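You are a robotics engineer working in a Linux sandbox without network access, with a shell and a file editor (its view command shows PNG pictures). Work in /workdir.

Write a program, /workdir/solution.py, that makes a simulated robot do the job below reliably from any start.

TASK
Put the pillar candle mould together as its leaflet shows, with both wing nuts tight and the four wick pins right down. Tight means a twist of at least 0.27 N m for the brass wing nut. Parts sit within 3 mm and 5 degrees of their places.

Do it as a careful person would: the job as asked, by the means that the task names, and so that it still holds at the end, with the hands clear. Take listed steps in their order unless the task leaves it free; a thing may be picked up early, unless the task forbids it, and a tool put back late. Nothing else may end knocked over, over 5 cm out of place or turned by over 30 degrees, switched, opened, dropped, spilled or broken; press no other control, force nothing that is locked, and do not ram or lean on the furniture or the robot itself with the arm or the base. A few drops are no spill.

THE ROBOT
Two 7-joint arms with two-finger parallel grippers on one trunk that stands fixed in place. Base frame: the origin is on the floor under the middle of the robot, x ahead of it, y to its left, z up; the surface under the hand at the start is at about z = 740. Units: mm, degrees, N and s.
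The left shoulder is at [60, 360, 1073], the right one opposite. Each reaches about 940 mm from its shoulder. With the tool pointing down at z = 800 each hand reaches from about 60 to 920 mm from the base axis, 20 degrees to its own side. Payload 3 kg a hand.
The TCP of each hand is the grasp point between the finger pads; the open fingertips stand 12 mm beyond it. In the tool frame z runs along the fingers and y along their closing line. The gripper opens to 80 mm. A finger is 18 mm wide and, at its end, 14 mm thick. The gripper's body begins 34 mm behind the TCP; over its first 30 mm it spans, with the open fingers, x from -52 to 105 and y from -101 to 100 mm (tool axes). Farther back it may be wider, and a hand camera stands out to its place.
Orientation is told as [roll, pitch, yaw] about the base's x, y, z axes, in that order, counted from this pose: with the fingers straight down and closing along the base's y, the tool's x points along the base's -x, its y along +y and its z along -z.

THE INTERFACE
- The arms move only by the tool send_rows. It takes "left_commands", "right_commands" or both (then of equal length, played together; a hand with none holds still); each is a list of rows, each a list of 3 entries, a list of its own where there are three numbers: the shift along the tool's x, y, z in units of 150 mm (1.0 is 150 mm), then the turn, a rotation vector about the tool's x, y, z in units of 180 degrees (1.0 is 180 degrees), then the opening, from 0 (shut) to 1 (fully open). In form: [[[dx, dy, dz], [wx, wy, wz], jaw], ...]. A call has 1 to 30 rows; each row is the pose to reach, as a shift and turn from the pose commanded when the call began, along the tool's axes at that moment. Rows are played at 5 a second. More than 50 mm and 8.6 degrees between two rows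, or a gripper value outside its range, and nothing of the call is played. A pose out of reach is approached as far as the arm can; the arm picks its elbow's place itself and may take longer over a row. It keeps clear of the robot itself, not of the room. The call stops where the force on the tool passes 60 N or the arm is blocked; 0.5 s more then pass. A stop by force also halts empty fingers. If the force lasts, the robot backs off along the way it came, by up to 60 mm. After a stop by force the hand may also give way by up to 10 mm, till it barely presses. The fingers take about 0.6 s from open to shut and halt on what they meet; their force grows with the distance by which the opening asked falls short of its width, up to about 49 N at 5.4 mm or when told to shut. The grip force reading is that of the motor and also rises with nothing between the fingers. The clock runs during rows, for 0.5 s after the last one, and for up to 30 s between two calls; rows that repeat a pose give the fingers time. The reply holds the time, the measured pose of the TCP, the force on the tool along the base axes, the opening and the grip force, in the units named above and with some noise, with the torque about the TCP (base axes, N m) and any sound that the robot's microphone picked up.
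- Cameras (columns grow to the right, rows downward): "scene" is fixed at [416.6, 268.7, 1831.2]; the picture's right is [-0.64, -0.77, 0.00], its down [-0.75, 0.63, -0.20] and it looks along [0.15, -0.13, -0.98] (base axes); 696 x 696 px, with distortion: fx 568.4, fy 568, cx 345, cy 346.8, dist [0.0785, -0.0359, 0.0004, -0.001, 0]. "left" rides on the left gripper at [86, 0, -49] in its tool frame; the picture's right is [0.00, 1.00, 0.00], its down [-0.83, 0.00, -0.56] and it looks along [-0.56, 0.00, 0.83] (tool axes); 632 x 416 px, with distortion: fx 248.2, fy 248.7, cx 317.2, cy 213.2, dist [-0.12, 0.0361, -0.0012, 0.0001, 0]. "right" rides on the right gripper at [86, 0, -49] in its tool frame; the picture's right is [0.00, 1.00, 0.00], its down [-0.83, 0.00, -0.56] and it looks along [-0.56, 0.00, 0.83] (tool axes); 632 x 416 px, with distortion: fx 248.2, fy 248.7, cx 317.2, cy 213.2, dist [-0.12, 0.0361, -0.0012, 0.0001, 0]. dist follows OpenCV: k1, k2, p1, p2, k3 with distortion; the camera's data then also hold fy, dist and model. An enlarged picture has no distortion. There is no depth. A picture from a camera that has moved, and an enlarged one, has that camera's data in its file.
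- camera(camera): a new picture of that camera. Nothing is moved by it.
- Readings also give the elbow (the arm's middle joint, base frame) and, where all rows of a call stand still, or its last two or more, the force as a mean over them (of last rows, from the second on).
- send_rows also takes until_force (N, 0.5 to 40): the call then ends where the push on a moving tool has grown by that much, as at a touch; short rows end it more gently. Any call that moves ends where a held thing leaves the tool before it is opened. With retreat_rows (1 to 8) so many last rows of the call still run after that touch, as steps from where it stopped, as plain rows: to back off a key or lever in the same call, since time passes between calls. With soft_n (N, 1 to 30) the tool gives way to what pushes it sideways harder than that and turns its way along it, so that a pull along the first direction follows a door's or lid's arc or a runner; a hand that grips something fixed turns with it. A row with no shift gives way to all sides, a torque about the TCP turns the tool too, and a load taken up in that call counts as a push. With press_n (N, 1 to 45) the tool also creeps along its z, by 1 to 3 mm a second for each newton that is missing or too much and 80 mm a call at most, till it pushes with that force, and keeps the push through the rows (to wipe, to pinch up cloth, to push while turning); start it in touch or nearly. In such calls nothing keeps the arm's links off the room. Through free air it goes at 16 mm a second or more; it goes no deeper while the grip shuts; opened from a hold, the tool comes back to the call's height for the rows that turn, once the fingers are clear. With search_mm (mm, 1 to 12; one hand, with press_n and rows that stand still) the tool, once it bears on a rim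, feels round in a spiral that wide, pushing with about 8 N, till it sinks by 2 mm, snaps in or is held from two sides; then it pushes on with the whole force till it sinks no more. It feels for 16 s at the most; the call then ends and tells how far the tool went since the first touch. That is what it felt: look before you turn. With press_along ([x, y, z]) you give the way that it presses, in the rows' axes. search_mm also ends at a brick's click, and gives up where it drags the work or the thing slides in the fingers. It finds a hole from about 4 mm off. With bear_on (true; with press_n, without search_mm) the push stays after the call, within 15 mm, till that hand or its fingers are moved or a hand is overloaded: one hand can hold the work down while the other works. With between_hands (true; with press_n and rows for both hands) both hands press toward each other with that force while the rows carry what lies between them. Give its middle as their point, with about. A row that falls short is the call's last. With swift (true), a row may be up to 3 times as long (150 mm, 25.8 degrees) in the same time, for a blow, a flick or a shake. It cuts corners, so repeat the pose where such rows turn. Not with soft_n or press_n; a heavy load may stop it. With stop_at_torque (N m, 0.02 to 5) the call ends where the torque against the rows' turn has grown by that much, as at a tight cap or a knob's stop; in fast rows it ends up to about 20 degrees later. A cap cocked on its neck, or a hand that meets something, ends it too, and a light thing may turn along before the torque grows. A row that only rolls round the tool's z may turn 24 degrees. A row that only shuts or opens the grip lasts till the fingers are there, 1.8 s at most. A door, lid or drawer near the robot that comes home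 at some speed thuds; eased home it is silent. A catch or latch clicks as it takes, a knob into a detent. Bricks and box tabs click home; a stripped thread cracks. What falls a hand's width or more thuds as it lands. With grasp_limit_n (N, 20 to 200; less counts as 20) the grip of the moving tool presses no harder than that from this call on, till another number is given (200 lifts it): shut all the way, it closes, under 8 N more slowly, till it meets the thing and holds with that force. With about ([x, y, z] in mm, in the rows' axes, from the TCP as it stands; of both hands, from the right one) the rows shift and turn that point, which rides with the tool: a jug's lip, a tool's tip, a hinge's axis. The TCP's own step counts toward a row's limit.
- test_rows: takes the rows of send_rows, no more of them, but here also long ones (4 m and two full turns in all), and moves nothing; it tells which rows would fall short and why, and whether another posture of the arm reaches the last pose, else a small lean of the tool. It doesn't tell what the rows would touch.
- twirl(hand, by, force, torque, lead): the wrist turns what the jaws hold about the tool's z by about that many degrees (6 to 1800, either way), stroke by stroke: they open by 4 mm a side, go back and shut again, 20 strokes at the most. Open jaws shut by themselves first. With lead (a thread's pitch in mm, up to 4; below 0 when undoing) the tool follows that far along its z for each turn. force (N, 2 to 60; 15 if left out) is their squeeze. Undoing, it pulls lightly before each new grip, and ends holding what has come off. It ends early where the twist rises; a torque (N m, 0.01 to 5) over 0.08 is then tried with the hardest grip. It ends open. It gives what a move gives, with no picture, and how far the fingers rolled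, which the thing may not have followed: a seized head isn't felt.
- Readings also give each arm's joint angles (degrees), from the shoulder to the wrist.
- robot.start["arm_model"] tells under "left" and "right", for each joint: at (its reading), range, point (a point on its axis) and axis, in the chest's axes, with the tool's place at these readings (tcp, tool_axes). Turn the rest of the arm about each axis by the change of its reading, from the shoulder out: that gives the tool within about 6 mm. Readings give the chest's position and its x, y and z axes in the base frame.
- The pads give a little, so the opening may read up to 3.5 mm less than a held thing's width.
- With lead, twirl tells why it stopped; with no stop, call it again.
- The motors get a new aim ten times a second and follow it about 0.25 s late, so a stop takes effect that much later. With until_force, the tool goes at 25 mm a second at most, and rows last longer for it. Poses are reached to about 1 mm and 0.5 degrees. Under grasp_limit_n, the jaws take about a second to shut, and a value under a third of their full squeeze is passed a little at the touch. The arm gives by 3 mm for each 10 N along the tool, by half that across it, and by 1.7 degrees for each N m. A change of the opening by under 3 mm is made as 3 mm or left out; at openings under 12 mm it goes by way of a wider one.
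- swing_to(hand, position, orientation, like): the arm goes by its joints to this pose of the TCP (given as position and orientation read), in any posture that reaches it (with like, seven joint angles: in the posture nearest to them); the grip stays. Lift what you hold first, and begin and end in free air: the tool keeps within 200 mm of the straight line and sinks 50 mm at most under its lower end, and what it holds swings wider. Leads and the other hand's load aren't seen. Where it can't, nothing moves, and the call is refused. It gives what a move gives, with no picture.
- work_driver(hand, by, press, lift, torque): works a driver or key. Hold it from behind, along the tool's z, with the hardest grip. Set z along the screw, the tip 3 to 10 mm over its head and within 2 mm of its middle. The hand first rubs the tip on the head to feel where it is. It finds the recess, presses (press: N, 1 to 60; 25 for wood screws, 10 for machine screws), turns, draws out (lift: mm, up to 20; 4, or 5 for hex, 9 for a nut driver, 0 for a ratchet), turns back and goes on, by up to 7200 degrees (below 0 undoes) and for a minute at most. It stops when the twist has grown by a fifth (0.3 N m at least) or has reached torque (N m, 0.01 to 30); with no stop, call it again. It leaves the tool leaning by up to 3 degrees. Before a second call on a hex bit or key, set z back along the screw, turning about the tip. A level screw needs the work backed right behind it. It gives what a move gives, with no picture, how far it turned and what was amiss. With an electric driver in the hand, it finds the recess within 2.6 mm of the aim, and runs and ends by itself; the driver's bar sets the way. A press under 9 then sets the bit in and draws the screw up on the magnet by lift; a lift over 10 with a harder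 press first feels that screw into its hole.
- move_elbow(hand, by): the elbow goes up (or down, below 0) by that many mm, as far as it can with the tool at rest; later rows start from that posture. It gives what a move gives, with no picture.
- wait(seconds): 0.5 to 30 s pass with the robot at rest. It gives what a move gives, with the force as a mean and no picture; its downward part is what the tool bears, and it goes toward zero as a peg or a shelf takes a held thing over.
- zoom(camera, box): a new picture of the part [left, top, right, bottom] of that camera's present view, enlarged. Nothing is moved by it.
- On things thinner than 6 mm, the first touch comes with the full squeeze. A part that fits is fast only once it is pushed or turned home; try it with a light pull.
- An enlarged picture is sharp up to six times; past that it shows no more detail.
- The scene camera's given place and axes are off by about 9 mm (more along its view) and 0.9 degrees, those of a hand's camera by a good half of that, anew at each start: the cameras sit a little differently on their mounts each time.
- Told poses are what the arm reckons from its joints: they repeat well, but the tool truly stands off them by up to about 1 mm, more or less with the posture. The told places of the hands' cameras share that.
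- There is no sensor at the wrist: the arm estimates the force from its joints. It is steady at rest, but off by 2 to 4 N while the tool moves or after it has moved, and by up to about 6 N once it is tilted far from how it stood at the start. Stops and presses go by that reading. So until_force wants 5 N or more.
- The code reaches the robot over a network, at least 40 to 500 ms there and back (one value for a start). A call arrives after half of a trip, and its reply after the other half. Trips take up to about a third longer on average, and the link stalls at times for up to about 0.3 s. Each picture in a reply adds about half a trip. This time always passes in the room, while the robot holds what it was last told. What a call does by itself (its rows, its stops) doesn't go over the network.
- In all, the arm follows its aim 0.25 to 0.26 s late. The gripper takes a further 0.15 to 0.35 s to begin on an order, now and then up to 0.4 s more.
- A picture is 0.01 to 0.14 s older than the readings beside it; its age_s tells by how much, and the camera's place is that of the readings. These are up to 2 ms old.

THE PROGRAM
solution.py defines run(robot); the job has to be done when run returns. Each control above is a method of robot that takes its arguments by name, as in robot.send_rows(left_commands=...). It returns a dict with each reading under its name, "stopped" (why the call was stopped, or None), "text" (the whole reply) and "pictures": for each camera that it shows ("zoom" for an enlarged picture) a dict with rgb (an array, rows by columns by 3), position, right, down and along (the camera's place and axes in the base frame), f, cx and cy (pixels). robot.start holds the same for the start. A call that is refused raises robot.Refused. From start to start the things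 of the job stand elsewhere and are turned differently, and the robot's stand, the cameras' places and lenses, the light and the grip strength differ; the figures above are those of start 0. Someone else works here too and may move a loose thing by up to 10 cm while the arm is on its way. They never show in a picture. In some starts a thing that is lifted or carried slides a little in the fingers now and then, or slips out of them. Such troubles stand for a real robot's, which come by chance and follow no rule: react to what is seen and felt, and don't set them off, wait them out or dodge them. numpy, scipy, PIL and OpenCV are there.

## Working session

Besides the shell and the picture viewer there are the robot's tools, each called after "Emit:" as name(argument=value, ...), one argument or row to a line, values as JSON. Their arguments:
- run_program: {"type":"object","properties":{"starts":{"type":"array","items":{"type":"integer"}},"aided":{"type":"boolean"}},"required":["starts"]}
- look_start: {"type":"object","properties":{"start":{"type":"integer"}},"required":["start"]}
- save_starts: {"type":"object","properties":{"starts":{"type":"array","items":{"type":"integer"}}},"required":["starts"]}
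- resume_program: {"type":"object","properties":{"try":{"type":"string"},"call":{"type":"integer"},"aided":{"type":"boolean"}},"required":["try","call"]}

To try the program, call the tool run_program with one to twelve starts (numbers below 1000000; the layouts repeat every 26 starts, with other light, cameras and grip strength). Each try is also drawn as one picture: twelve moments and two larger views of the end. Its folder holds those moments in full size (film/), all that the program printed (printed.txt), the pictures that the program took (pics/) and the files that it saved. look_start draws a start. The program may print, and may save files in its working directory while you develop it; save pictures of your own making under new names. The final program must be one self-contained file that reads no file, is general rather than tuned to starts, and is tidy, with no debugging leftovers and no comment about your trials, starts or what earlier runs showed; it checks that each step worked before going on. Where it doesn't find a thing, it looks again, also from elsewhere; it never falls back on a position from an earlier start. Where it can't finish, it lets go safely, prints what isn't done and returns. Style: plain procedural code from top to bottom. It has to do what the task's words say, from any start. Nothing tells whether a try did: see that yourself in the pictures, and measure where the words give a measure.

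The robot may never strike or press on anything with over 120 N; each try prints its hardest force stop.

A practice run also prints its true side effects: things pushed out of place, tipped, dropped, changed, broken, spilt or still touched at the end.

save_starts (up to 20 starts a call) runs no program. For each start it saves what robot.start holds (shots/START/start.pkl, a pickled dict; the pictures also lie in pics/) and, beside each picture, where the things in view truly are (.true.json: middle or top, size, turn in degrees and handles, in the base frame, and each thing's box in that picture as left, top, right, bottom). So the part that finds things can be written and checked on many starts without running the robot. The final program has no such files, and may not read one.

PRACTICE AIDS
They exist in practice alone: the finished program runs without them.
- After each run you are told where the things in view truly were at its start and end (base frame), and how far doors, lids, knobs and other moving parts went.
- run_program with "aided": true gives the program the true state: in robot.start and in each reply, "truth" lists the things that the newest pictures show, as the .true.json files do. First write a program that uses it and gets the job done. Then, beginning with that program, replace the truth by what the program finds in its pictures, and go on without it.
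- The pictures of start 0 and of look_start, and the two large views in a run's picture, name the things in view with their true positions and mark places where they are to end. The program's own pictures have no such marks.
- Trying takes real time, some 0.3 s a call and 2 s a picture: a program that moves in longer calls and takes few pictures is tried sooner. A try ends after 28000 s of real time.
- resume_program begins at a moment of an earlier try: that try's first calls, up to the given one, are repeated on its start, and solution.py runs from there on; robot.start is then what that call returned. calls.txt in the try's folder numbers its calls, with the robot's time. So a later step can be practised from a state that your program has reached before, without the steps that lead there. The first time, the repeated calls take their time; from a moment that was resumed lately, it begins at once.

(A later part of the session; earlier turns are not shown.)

```bash
cd /workdir/dev; cat p7_build.py p8_main.py
```

```text
# ---------------------------------------------------------------- putting parts in their places

def occupant(kind, seat):
    return next((part for part in S.parts if part.kind == kind and part.seat == seat), None)


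def host_of(kind, seat):
    """The part that receives this one; None where the stand does."""
    return occupant(HOST.get(kind), 0 if HOST.get(kind) == "plate" else seat)


def home(kind, seat):
    """Where a part's foot belongs: centred on what receives it."""
    host, centre = host_of(kind, seat), carry(S.stand, (seat, 0, 0))
    if host and kind != "nut":
        centre = carry(host.pose, (seat * (kind == "guide"), 0, 0))
    return vec(*centre[:2], S.table + HOME[kind])


def on_mould(part):
    points = np.vstack([extent(part), extent(part).mean(0)])
    return (abs(carry(inverse(S.stand), points)[:, :2]) < (140, PLATE_WIDTH / 2)).all(1).any()


def sits_at(part, place, short):
    off = part.pose[0] - place
    return length(off - np.clip(off[2], 0, short) * UP) < 2.8 and lean(part.pose) < 4


def seen_in_place(part, views=None, short=0.0):
    """Whether a part is seen in its place in the mould, or at most that much short of it."""
    place, nut = home(part.kind, part.seat), part.kind == "nut"
    guess = upright(place + np.clip(part.pose[0][2] - place[2], 0, short) * UP, heading((part.pose if nut else S.stand)[1][:, 0]))
    spread = (0.7, 0.7, 2, 0.3, 0.3, 10) if nut else (1.5, 1.5, 0.3 + short / 4, 0.7, 0.7, 1)
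    for angle in range(0, 180 if nut else 1, 20):
        part.pose = chain(guess, upright((0, 0, 0), angle))
        views = views or [look(part.hand, extent(part), 15)]
        if sight(part, views, spread, 3 + short / 3, needed=0.6 if nut else 0.5):
            return sits_at(part, place, short)
    return False


def shift_mould(pose):
    for part in S.parts:
        if part.seat is not None:
            part.pose = chain(pose, chain(inverse(S.stand), part.pose))
    S.stand = pose


def look_at_mould():
    """Pictures of the mould from both its long sides. Notes where it stands now."""
    views, across = [], heading(S.stand[1][:, 0]) + vec(-90, 90)
    S.jaw["left"] = 80
    for yaw in sorted(across, key=lambda angle: abs(angle - S.att["left"][0])):
        travel("left", S.stand[0] + 190 * UP, (yaw, 0, 0))
        views.append(look("left", carry(S.stand, block((-150, 150), (-40, 40), (0, ROD_TOP))), 10))
    for reach in (12, 0):
        pose, quality, _ = fit(views, SHAPES["stand"], S.stand, (4, 4, 0.05, 0.02, 0.02, 2), reach, rods(S.stand) + silhouettes())
        if quality < 0.45:
            raise Trouble("the stand is not where it was")
        shift_mould(pose)
    return views


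def best_seating(part, seat):
    """The best way to hold a part in its place, or None if this grip does not allow any."""
    kind, hand, place = part.kind, part.hand, home(part.kind, seat)
    choices = {"plate": heading(S.stand[1][:, 0]) + vec(-90, 90), "nut": [bearing(hand, place) + 70]}
    ways = [carrying(part, place + {"plate": 5, "pin": 21}.get(kind, 1) * UP, yaw) for yaw in choices.get(kind, yaws(hand, place, 6))]
    if length(ways[0][1][1:]) > (57 if kind in ("plate", "pin") else 23) or hand == "right" and kind not in ("plate", "pin"):
        return None
    if kind == "pin" and length(part.held[0]) < 95:  # held by its shaft
        return None
    return cheapest([(hand, *way, 0) for way in ways], WIDTH[kind] + 11)


def neighbours(part):
    """The loose parts round this one that can be taken, the nearest first."""
    others = [other for kind in ("plug", "tube", "guide") for other in loose(kind) if other is not part]
    others.sort(key=lambda other: length(other.pose[0] - part.pose[0]))
    return [other for other in others if length(other.pose[0] - part.pose[0]) < 220 and best_grip(other)]


def in_the_way(other, part):
    """Whether a part could be gripped if the other one were gone."""
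    pose, other.pose = other.pose, upright((0, 0, 0))
    grip, other.pose = best_grip(part), pose
    return bool(grip)


def make_room(part):
    """Moves what keeps the hand from a part, or else slides the part itself."""
    others = neighbours(part)
    culprits = [other for other in others if in_the_way(other, part)]
    stroke = None if culprits else best_stroke(part)
    if stroke:
        return draw_in(part, *stroke)
    if not others:
        raise Trouble("there is no room to grip the " + part.kind)
    other = (culprits or others)[0]
    if pick(other, best_grip(other)):
        set_down(other)


def take(part):
    """Takes a part up, after making room for the hand if need be."""
    for _ in range(10):
        grip = best_grip(part)
        if not grip:
            make_room(part)
        elif pick(part, grip):
            return
    raise Trouble("the " + part.kind + " cannot be taken up")


def fetch(part, seat):
    """Takes a part up so that it can go into its place, by way of a better spot if need be. Returns the yaw for it."""
    for _ in range(6):
        take(part)
        seating = best_seating(part, seat)
        if seating:
            return seating.attitude[0]
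        set_down(part)
    raise Trouble("no grip on the " + part.kind + " suits its place")


def stand_nuts_up():
    """Stands lying nuts up on free spots while the mould is still too low to be in the way."""
    for nut in loose("nut"):
        grip = lean(nut.pose) > 45 and best_grip(nut)
        if grip and grip.cost < 50 and pick(nut, grip):
            set_down(nut)


def start_thread(nut, place, yaw):
    """Gives a held nut its first turn on the rod and pulls lightly. Returns whether the thread has taken."""
    for angle in (60, 120, 180, 240):
        go("left", *carrying(nut, place - (0.5 + THREAD_PITCH * angle / 360) * UP, yaw - angle), rest=0)
    pause()
    low = reading("left", "position")
    go("left", low + 2.5 * UP, rest=3)
    print("PULL", reading("left", "position") - low, reading("left", "contact_force"))
    rise = reading("left", "position")[2] - low[2]
    go("left", low)
    return rise < 1.3


def arm_error(part, seat, view):
    """How far off its known place the mould appears from the arm's present posture."""
    host = host_of(part.kind, seat)
    shape, pose = (visible_shape(host), host.pose) if host else (SHAPES["stand"], S.stand)
    blockers = [piece for piece in rods(S.stand) + silhouettes(host) if piece[:, 2].max() > pose[0][2] + 12]
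    seen, quality, _ = fit([view], shape, pose, (0.3, 0.3, 0.01, 0.01, 0.01, 0.01), 0, blockers)
    print("ARM", seen[0] - pose[0], quality)
    if part.kind == "pin" and quality < 0.45:
        raise Trouble("the guide for the pin is not in its place")
    return (seen[0] - pose[0]) * (quality > 0.6 and length(seen[0] - pose[0]) < 2)


def insert(part, seat, yaw):
    """Lowers a held part into its place, feeling for it, and lets go."""
    kind, hand, place = part.kind, part.hand, home(part.kind, seat)
    short = LATER.get(kind, 0)
    position, attitude = carrying(part, place, yaw)
    travel(hand, position + (ENTRY[kind] + 12) * UP, attitude)
    for offset in ((0, 0), (0, 0), (1, 0), (-1, 0), (0, 1), (0, -1), (2.4, 0), (-2.4, 0), (0, 2), (0, -2)):
        view = check_load(part)
        if not view:
            raise Trouble("the " + kind + " is not made out in the fingers")
        if kind == "plate":
            yaw += wrap(heading(S.stand[1][:, 0]) - heading(frame(carrying(part, place, yaw)[1]) @ part.held[1][:, 0]), 180)
        target = place + arm_error(part, seat, view) + turn("z", yaw)[:, :2] @ offset
        position, attitude = carrying(part, target, yaw)
        go(hand, position + (ENTRY[kind] + 4) * UP, attitude)
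        move(hand, position + (short - 5) * UP, step=5 if kind == "pin" else 2.5, until_force=14 if kind == "plate" else 8)
        if kind == "plug" and HIGHEST[kind] < reading(hand, "position")[2] - position[2] < 3:  # it may fit tightly
            print("REST firm", reading(hand, "position")[2] - position[2])
            move(hand, S.at[hand] - 16 * UP, step=2.5, until_force=25)
        rest = reading(hand, "position")[2] - position[2]
        print("REST", kind, rest - short, reading(hand, "contact_force"))
        if not gripped(part, hand):
            raise Trouble("the " + part.kind + " left the fingers")
        if rest < short + HIGHEST.get(kind, 3) and (kind != "nut" or start_thread(part, target + short * UP, yaw)):
            part.seat = seat
            return let_go(part)
        go(hand, position + (ENTRY[kind] + 8) * UP, step=10)
    raise Trouble("the " + kind + " does not go into its place")


def twist_borne(hand):
    """Lets go of a nut and returns the twist that it bore. Each move shifts the reading, so the arm stays still."""
    readings = []
    for _ in range(2):
        pause()
        readings.append(reading(hand, "torque")[2])
    set_jaws(hand, NUT_OPENING + 8)
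    pause()
    print("TWIST", min(readings) - reading(hand, "torque")[2], np.array(readings), tool_attitude(hand)[0])
    return min(readings) - reading(hand, "torque")[2]


def twist_home(hand, end):
    """Pushes a nut round by its wings, at most to that yaw. Returns whether it has come tight."""
    place, idle, twist, tight = S.at[hand], reading(hand, "torque")[2], 0, False
    for _ in range(50):
        S.jaw[hand] = NUT_CAGE
        if twist < TIGHT / 2:
            move(hand, place, (end, 0, 0), swing=5, rest=0, stop_at_torque=TIGHT_ENOUGH, grasp_limit_n=35)
        move(hand, place, (S.att[hand][0] - 1.3, 0, 0), rest=0)
        twist = reading(hand, "torque")[2] - idle
        print("TW", np.array([twist]), tool_attitude(hand)[0].round(1), reading(hand, "opening"))
        tight = twist > TIGHT and twist_borne(hand) > TIGHT_ENOUGH
        if tight or S.att[hand][0] < end + 1:
            break
    S.jaw[hand] = NUT_OPENING + 8 * tight
    return tight


def screw_down(nut, hand, gap=None):
    """Turns a nut half a turn at a time, with the fingers beside its wings: to that gap over the plate, or else tight."""
    place, heights = home("nut", nut.seat), np.zeros(0)
    end = bearing(hand, place) - (150 if hand == "left" else 75)
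    nut.hand, S.jaw[hand] = hand, NUT_OPENING
    go_round(hand, vec(*place[:2], nut.pose[0][2] + 40), (end, 0, 0))
    for _ in range(20 if gap else 7):
        if not seen_in_place(nut, None, LATER["nut"]):
            raise Trouble("the nut is not seen on its rod")
        heights, wings = np.r_[heights[-3:], nut.pose[0][2] - place[2]], heading(nut.pose[1][:, 0])
        to_go = (heights.mean() - gap) / THREAD_PITCH * 360 if gap else np.inf
        print("NUT", nut.pose[0] - place, wings, heights.mean())
        if to_go < 60:
            return
        touch, foot = end + 40 + (wings - WING_PLAY - end - 40) % 180, place + heights.mean() * UP
        go(hand, None, (touch + 24, 0, 0), swing=23)
        raise_elbow(hand)
        go(hand, foot + 17 * UP, step=5, until_force=10)
        if gap:
            move(hand, None, (max(end, touch - to_go), 0, 0), swing=23, stop_at_torque=0.45)
        tight = not gap and twist_home(hand, end)
        yaw = S.att[hand][0]
        if move(hand, None, (yaw + 8, 0, 0), rest=0):  # the arm may take this for losing a load, and stop once
            go(hand, None, (yaw + 8, 0, 0), rest=0)
        heights -= THREAD_PITCH * (touch - yaw) / 360
        nut.pose = upright(place + heights.mean() * UP, yaw + WING_PLAY)
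        go(hand, foot + 40 * UP)
        if tight:
            return
    raise Trouble("the nut does not go down")


def over_own_nut(hand):
    """The pose over the nut on a hand's side, with the fingers across the plate and the camera away from the other hand."""
    return home("nut", OWN_ROD[hand]) + 45 * UP, vec(heading(S.stand[1][:, 0]) + 180 * (hand == "right"), 0, 0)


def stand_by(hand):
    S.jaw[hand] = PLATE_WIDTH + 16
    go_round(hand, *over_own_nut(hand))


def hold_mould(hand):
    """Grips the end of the plate by its edges."""
    go(hand, home("nut", OWN_ROD[hand]) + 2 * UP, step=5, until_force=10)
    if abs(set_jaws(hand, 0, grasp_limit_n=35) - PLATE_WIDTH) > 4:
        raise Trouble("the grip on the plate failed")


def release_mould(hand):
    set_jaws(hand, PLATE_WIDTH + 16)
    go(hand, S.at[hand] + 43 * UP, step=25)


def bring_mould_in_reach():
    """Slides the mould a little towards the right hand if that does not reach its nut."""
    place, attitude = over_own_nut("right")
    place += 6 * turn("z", bearing("right", place))[:, 0]
    shift = within_reach("right", place, [attitude]) - place
    if shift.any():
        stand_by("left")
        hold_mould("left")
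        go("left", S.at["left"] + shift, step=3)
        release_mould("left")
        shift_mould((S.stand[0] + shift, S.stand[1]))
        look_at_mould()


def tighten_nuts():
    """Tightens the nuts by turns, each with the hand on its side while the other hand holds the mould."""
    bring_mould_in_reach()
    for hand in SIDE:
        stand_by(hand)
    for hand in ("right", "left") * 2:
        hold_mould(OTHER[hand])
        screw_down(occupant("nut", OWN_ROD[hand]), hand)
        release_mould(OTHER[hand])
        stand_by(hand)
    S.tight = True
    seen_in_place(occupant("plate", 0), look_at_mould())


def press_down(part):
    """Presses a tube or a pin home with the finger tips, and feels how high it stands."""
    opening, height = (0, PIN_LENGTH) if part.kind == "pin" else (28, TUBE_HEIGHT)
    top = home(part.kind, part.seat) + (height + TIP) * UP
    way = cheapest([(hand, top, (yaw, 0, 0), 9 * (hand != part.hand)) for hand in SIDE for yaw in yaws(hand, top)], opening, part)
    if not way:
        raise Trouble("there is no room to press the " + part.kind + " down")
    part.hand, S.jaw[way.hand] = way.hand, opening
    travel(way.hand, top + 45 * UP, way.attitude)
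    set_jaws(way.hand, opening)
    go(way.hand, top + (LATER.get(part.kind, 0) + 12) * UP)
    for force in (10, 25, 40):
        touched = move(way.hand, top - (5 + force / 2.5) * UP, step=2.5, until_force=force)
        rest = reading(way.hand, "position")[2] - top[2]
        print("PRESS", rest, reading(way.hand, "contact_force"), S.reply.get("sound"))
        go(way.hand, top + (max(rest, 0) + 3) * UP)
        if rest < 0.8:
            break
    S.jaw[way.hand] = opening + 35
    go(way.hand, top + 45 * UP)
    if not touched or abs(rest) > 2.5:
        raise Trouble("the " + part.kind + " does not go right down")


def fit_part(kind, seat):
    """Fills one place of the mould and checks it."""
    part = occupant(kind, seat)
    views = look_at_mould() if part and kind not in LATER else None
    if not part:
        part = min(loose(kind), key=lambda one: getattr(best_grip(one), "cost", 2000) - 1000 * on_mould(one))
        insert(part, seat, fetch(part, seat))
    if kind == "nut":  # a nut that bears on the plate alone would lever it off the other rod
        park("right")
        screw_down(part, "left", 1.4)
        S.tight = False
    if kind in ("tube", "pin"):
        press_down(part)
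    if not seen_in_place(part, views):
        raise Trouble("the " + kind + " is not seen in its place")
    part.done = part.sure = True


# ---------------------------------------------------------------- after a setback

def clear_hand(hand):
    """Puts down what a hand holds, opens it and lifts it."""
    pause()
    resync(hand)
    part = load_of(hand)
    if part:
        part.pose = chain(tool_pose(hand), part.held)
        if gripped(part, hand):
            try:
                return set_down(part)
            except Trouble as trouble:
                print("While putting down:", trouble)
                if gripped(part, hand):
                    move(hand, vec(*S.at[hand][:2], S.table + 8), until_force=8)
        part.held = None
    set_jaws(hand, min(reading(hand, "opening") + 8, 80))
    go(hand, vec(*S.at[hand][:2], max(S.at[hand][2], S.table + 170)), step=20)


def find_mould():
    """Pictures of the mould, which is looked for from above if it has moved far."""
    try:
        return look_at_mould()
    except Trouble:
        kind, top = ("plate", HOME["nut"]) if occupant("plate", 0) else ("stand", STAND_TOP)
        place, axes = find_bar(overview(), kind, top)[1]
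        shift_mould((vec(*place[:2], S.table), axes @ turn("z", 180 * (axes[:, 0] @ S.stand[1][:, 0] < 0))))
        return look_at_mould()


def audit_mould(views):
    """Checks the uppermost parts of the mould. Those that are not in place count as loose again."""
    roofed = any(part.kind == "plate" and on_mould(part) for part in S.parts)
    for kind, seat in reversed([(kind, seat) for kind, seats in PLACES.items() for seat in seats]):
        part, hosts = occupant(kind, seat), [host_of(other.kind, other.seat) for other in S.parts if other.seat is not None]
        if not part or any(host is part for host in hosts) or kind == "tube" and roofed:
            continue
        part.sure = seen_in_place(part, views, 0 if part.done else LATER.get(kind, 0))
        if not part.sure:
            print("A", kind, "is not in its place.")
            part.seat, part.done = None, False


def overview(shift=(0, 0, 0)):
    S.jaw["left"] = 80
    travel("left", *LOOKOUTS[0])
    return look_round(shift)


def audit_loose_parts():
    """Doubts the loose parts that are no longer seen where they were."""
    views = overview()
    for kind in ("plug", "tube", "nut", "guide"):
        places = [xy for _, xy in spot(views, kind)]
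        for part in loose(kind):
            part.sure &= any(length(xy - middle_of(part)[:2]) < 10 for xy in places)
    holder = find_holder(views)[1]
    if length(holder[0] - S.holder[0]) > 15:
        for pin in [pin for pin in loose("pin") if in_holder(pin.pose)]:
            pin.pose, pin.sure = chain(holder, chain(inverse(S.holder), pin.pose)), False
        S.holder = holder


def changed(kind, view, before):
    """Where a picture differs from the first one from that lookout, or where a part of this kind lay then."""
    tone, near = np.log(view.soft + 12), np.ones((5, 5))
    tone -= np.median(tone - before, axis=(0, 1))
    excess = np.maximum(tone - cv2.dilate(before, near), cv2.erode(before, near) - tone).max(2)
    alike = [carry(pose, solid) for other, pose in S.laid_out if other == kind for solid in solids_of(kind)]
    return np.maximum(cv2.dilate(ramp(excess, 0.1, 0.2), near), cover(view, alike, 4))


def strays(part, views, compare):
    """The places that look like a lost part, the likeliest first. With compare, only where something has changed."""
    if part.kind == "plate":
        return [find_bar(views, "plate", top)[1][0] + 4 * UP for top in (PLATE_ON_REST, HOME["nut"])]
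    colours = [colouring(part, view) * (changed(part.kind, view, before) if compare else 1)
               for view, before in zip(views, S.first_tones)]
    points = block(np.arange(200, 1000, 4), np.arange(-400, 700, 4), S.table + np.arange(8, 130, 8))
    points = points[abs(carry(inverse(S.bench), points)[:, 1] - S.bench_width / 2 + 90) < S.bench_width / 2 + 100]
    scores = patches(part.kind, views, colours, points) * (1 - length(points - part.pose[0]) / 1500)
    scores *= 1 - (points[:, 2] - S.table) / 600
    standing = [vec(*xy, S.table + TUBE_HEIGHT / 2) for score, xy in spot(views, "tube") if score > 0.3]
    places = [place for place in standing if part.kind == "tube" and not taken(part, place)]
    while scores.max() > 0.12 and len(places) < 6:
        places.append(points[scores.argmax()])
        print("STRAY", places[-1], scores.max())
        scores[length((points - places[-1]) * (1, 1, 0.4)) < 50] = 0
    return places


def search(part):
    """Looks for a part under where it was last, then all over the table from several places."""
    place, tried = middle_of(part), []
    if not in_holder(part.pose):
        around, radius = obstacles(part), PATCH[part.kind]
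        while place[2] > S.table + radius and gaps(place[None], around).min() > radius / 2:
            place[2] -= 1
    if examine(part, place):
        return
    for shift in SHIFTS:
        places = strays(part, overview(shift), not any(shift))
        fresh = [place for place in places if all(length(place - old) > 30 for old in tried)][:3]
        tried += fresh
        if any(examine(part, place) for place in fresh):
            return
    raise Trouble("a " + part.kind + " is nowhere to be seen")


def fell_into_place(pin, seat):
    """Whether a lost pin stands in its guide, where only its knob shows."""
    pose, pin.seat = pin.pose, seat
    if not seen_in_place(pin, look_at_mould(), LATER["pin"]):
        pin.pose, pin.seat = pose, None
    return pin.seat is not None


def locate(part):
    """Finds a part whose pose is in doubt, and notes if it has come to lie in a place of the mould that is due."""
    seats = [seat for kind, seat in open_places() if kind == part.kind == kind_due() and not occupant(kind, seat)]
    if not (part.kind == "pin" and seats and on_mould(part) and fell_into_place(part, seats[0])):
        search(part)
        part.seat = next((seat for seat in seats if sits_at(part, home(part.kind, seat), LATER.get(part.kind, 0))), None)
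    part.sure = True


def kind_due():
    return next((kind for kind, _ in open_places()), None)


def open_places():
    return [(kind, seat) for kind, seats in PLACES.items() for seat in seats if not getattr(occupant(kind, seat), "done", False)]


def gather():
    """Finds the loose parts that are in doubt, and takes stray ones off the mould. Returns whether any lay on it."""
    for part in S.parts:
        if part.seat is None and not part.sure:
            locate(part)
    left_there = ("plate", "pin") if kind_due() == "pin" else ("plate",)  # these go straight to their places
    astray = [part for part in S.parts if part.seat is None and part.kind not in left_there and on_mould(part)]
    for part in sorted(astray, key=lambda part: -middle_of(part)[2]):
        take(part)
        set_down(part)
    return bool(astray)


def look_things_over():
    for hand in SIDE:
        clear_hand(hand)
    views = find_mould()
    if open_places():
        audit_loose_parts()
    audit_mould(look_at_mould() if gather() else views)


def assemble():
    """Fills the places in the leaflet's order, and looks everything over after a setback and at the end."""
    doubt, mishaps = False, 0
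    while S.setbacks < 8 and mishaps < 25:
        try:
            if doubt or not open_places():
                look_things_over()
            gather()
            if not open_places():
                return
            kind, seat = open_places()[0]
            if kind == "tube":
                stand_nuts_up()
            if kind == "guide" and not S.tight:
                tighten_nuts()
            fit_part(kind, seat)
            doubt, S.setbacks = False, 0
        except (Trouble, S.robot.Refused) as trouble:
            print("Setback:", trouble)
            doubt, mishaps, S.setbacks = True, mishaps + 1, S.setbacks + 1


def run(robot):
    begin(robot)
    try:
        survey()
        assemble()
        for hand in SIDE:
            clear_hand(hand)
            park(hand)
    except (Trouble, robot.Refused) as trouble:
        print("Stopped:", trouble)
    missing = [kind for kind, _ in open_places()] + ["tightening the nuts"] * (not S.tight)
    print("Not done: " + ", ".join(missing) if missing else "The mould is put together.")
```

```bash
cd /workdir/dev; cat g6.py g3.py mix.py
```

```text
import sys; L=sys.argv[1:]; sys.argv=['',1,0]; exec(open('/workdir/dev/mix.py').read().split("if __name__=='__main__':\n  for i in range(N)")[0])
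for x in L:
    a,b=map(int,(x+':'+x).split(':')[:2]); t=time.time(); d=mixed(a,b); print(a,b,'; '.join(dry()),f'{time.time()-t:.0f}s',flush=True)
import sys; sys.argv=['',1,0]; exec(open('/workdir/dev/mix.py').read().split("if __name__=='__main__':\n  for i in range(N)")[0])
def names(part):
    n=['leaf','nl1','nl2','a1','a2','a3','a4','a5','wall','stand','holder','rest','rest','rest','rod','rod']
    for p in S.parts:
        if p is not part: n+=[p.kind+('*' if p.seat is not None else '')]*len(solids_of(p.kind))
    return n
for a,b,kind,xy in [(15,7,'plug',(957,391)),(15,12,'guide',(906,65)),(4,11,'guide',(900,-35)),(1,26,'plug',(961,442)),(6,12,'guide',(888,-12)),(12,4,'plug',(981,347))]:
    mixed(a,b); part=min(loose(kind),key=lambda p:length(p.pose[0][:2]-xy))
    for k,seat in open_places():
        if k==kind and seat==81: break
        p=[q for q in loose(k) if q is not part][0]; p.seat,p.done,p.pose=seat,True,(home(k,seat),S.stand[1])
    around=obstacles(part); nm=names(part); res=[]
    top = vec(*middle_of(part)[:2], S.table+(17 if kind=='plug' else 15))
    for hand in SIDE:
        for att in block(yaws(hand,top,8),(0,9,-9,15,-15,22,-22,29,-29,36,-36,44,52,60),(0,9,-9,15,-15,22,-22,29,-29,36,-36)):
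            p=top-lowest_tip(att); st=stretch(hand,p,att)
            if st>725: continue
            pts=hull_points(hand,p,att,0); near = length(around[:, :2] - pts[0, :2]) < 420 + around[:, 4:6].max(1); g=gaps(pts,around); gm=min(g.min(),pts[:,2].min()-S.table)
            res.append((max(st-716,0)*2+max(.5-gm,0),hand[0],np.round(att).tolist(),round(st),round(gm),nm[np.nonzero(near)[0][g.argmin()]] if gm==g.min() else 'table',bool(in_reach(hand,p,att))))
    res.sort(key=lambda x:(x[0],-x[4])); print(a,b,kind,sum(r[0]==0 for r in res),[r[1:] for r in res[:3]],[s[:2].round().tolist() for s in helpful_shifts(part)[:4]])
# planner dry run on layouts mixed with other robot places: mix.py seed count
import sys; N=int(sys.argv[2]); sys.argv=sys.argv[:2]+['0']; exec(open('/workdir/dev/mc.py').read().split("if __name__")[0])
ALL=list(range(1,16))+[26]
def world(d):
    b=d['bench']; L=d['scenery'][0]; return chain(b,upright((carry(inverse(b),(L[0],L[1],0))[0],0,-b[0][2])))
def mixed(a,b):
    A,B=[pickle.load(open(f'/workdir/dev/st{s}.pkl','rb')) for s in (a,b)]
    for k,v in A.items(): setattr(S,k,v)
    T=chain(world(B),inverse(world(A))); L=S.scenery[0]; yaw=heading(L[2:4])
    leaf=chain(T,chain(upright((L[0],L[1],S.table),yaw),upright((0,-71,0))))
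    for n in ('bench','stand','holder','plate_rest'): setattr(S,n,chain(T,getattr(S,n)))
    for p in S.parts: p.pose=chain(T,p.pose)
    map_scenery(leaf); S.at={h:PARK[h].copy() for h in SIDE}; S.att={h:vec(0,0,0) for h in SIDE}; S.tight=False; S.balked=[]; S.setbacks=0
    for p in loose('nut'): lay(p,p.pose[0][:2],turn('ZYZ',(rng.uniform(0,360),90,90)))
    return max(min(length((p.pose[0]-SHOULDER[h])[:2]) for h in SIDE) for p in S.parts)
def dry():
    out=[]
    for kind,seat in open_places():
        if kind=='tube':
            for nut in loose('nut'):
                g=lean(nut.pose)>45 and best_grip(nut)
                if g and g.cost<50:
                    nut.hand,nut.held=g.hand,chain(inverse((g.position,frame(g.attitude))),nut.pose); S.att[g.hand]=g.attitude
                    l=cheapest(landings(nut),WIDTH['nut']+11); nut.pose=chain((l.position,frame(l.attitude)),nut.held); nut.held=None
                    lay(nut,middle_of(nut)[:2],turn('z',heading(nut.pose[1][:,0])) if lean(nut.pose)<41 else turn('ZYZ',(heading(nut.pose[1][:,2]),90,71)))
        if kind=='guide' and seat==SEATS[0]:
            for h in SIDE:
                place=home('nut',OWN_ROD[h]); yaw=heading(S.stand[1][:,0])+180*(h=='right'); end=bearing(h,place)-(150 if h=='left' else 75)
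                if not in_reach(h,place+45*UP,(yaw,0,0)): out.append(f'HOLD{h[0]}')
                g=min(gaps(hull_points(h,place+17*UP,(y,0,0),26),obstacles(occupant('nut',OWN_ROD[h]))).min() for y in np.arange(end,end+250,15))
                if g<3: out.append(f'SWEEP{h[0]}{g:.0f}')
        part=min(loose(kind),key=lambda c:getattr(best_grip(c),'cost',np.inf)); p0=part.pose[0]; d=min(length((p0-SHOULDER[h])[:2]) for h in SIDE)
        r=recover(part,seat)
        if r[-1]!='ok' or any(x[:4] in('push','drag') for x in r): out.append(f"{kind}{p0[:2].round().astype(int)}d{d:.0f} "+' '.join(r))
        part.held,part.seat,part.done=None,seat,True; part.pose=home(kind,seat),S.stand[1]
    return out
if __name__=='__main__':
  for i in range(N):
    a,b=rng.choice(ALL,2,replace=False); t=time.time(); d=mixed(a,b)
    print(a,b,f'd{d:.0f}','; '.join(dry()) if d<925 else 'skip',f'{time.time()-t:.0f}s',flush=True)
```

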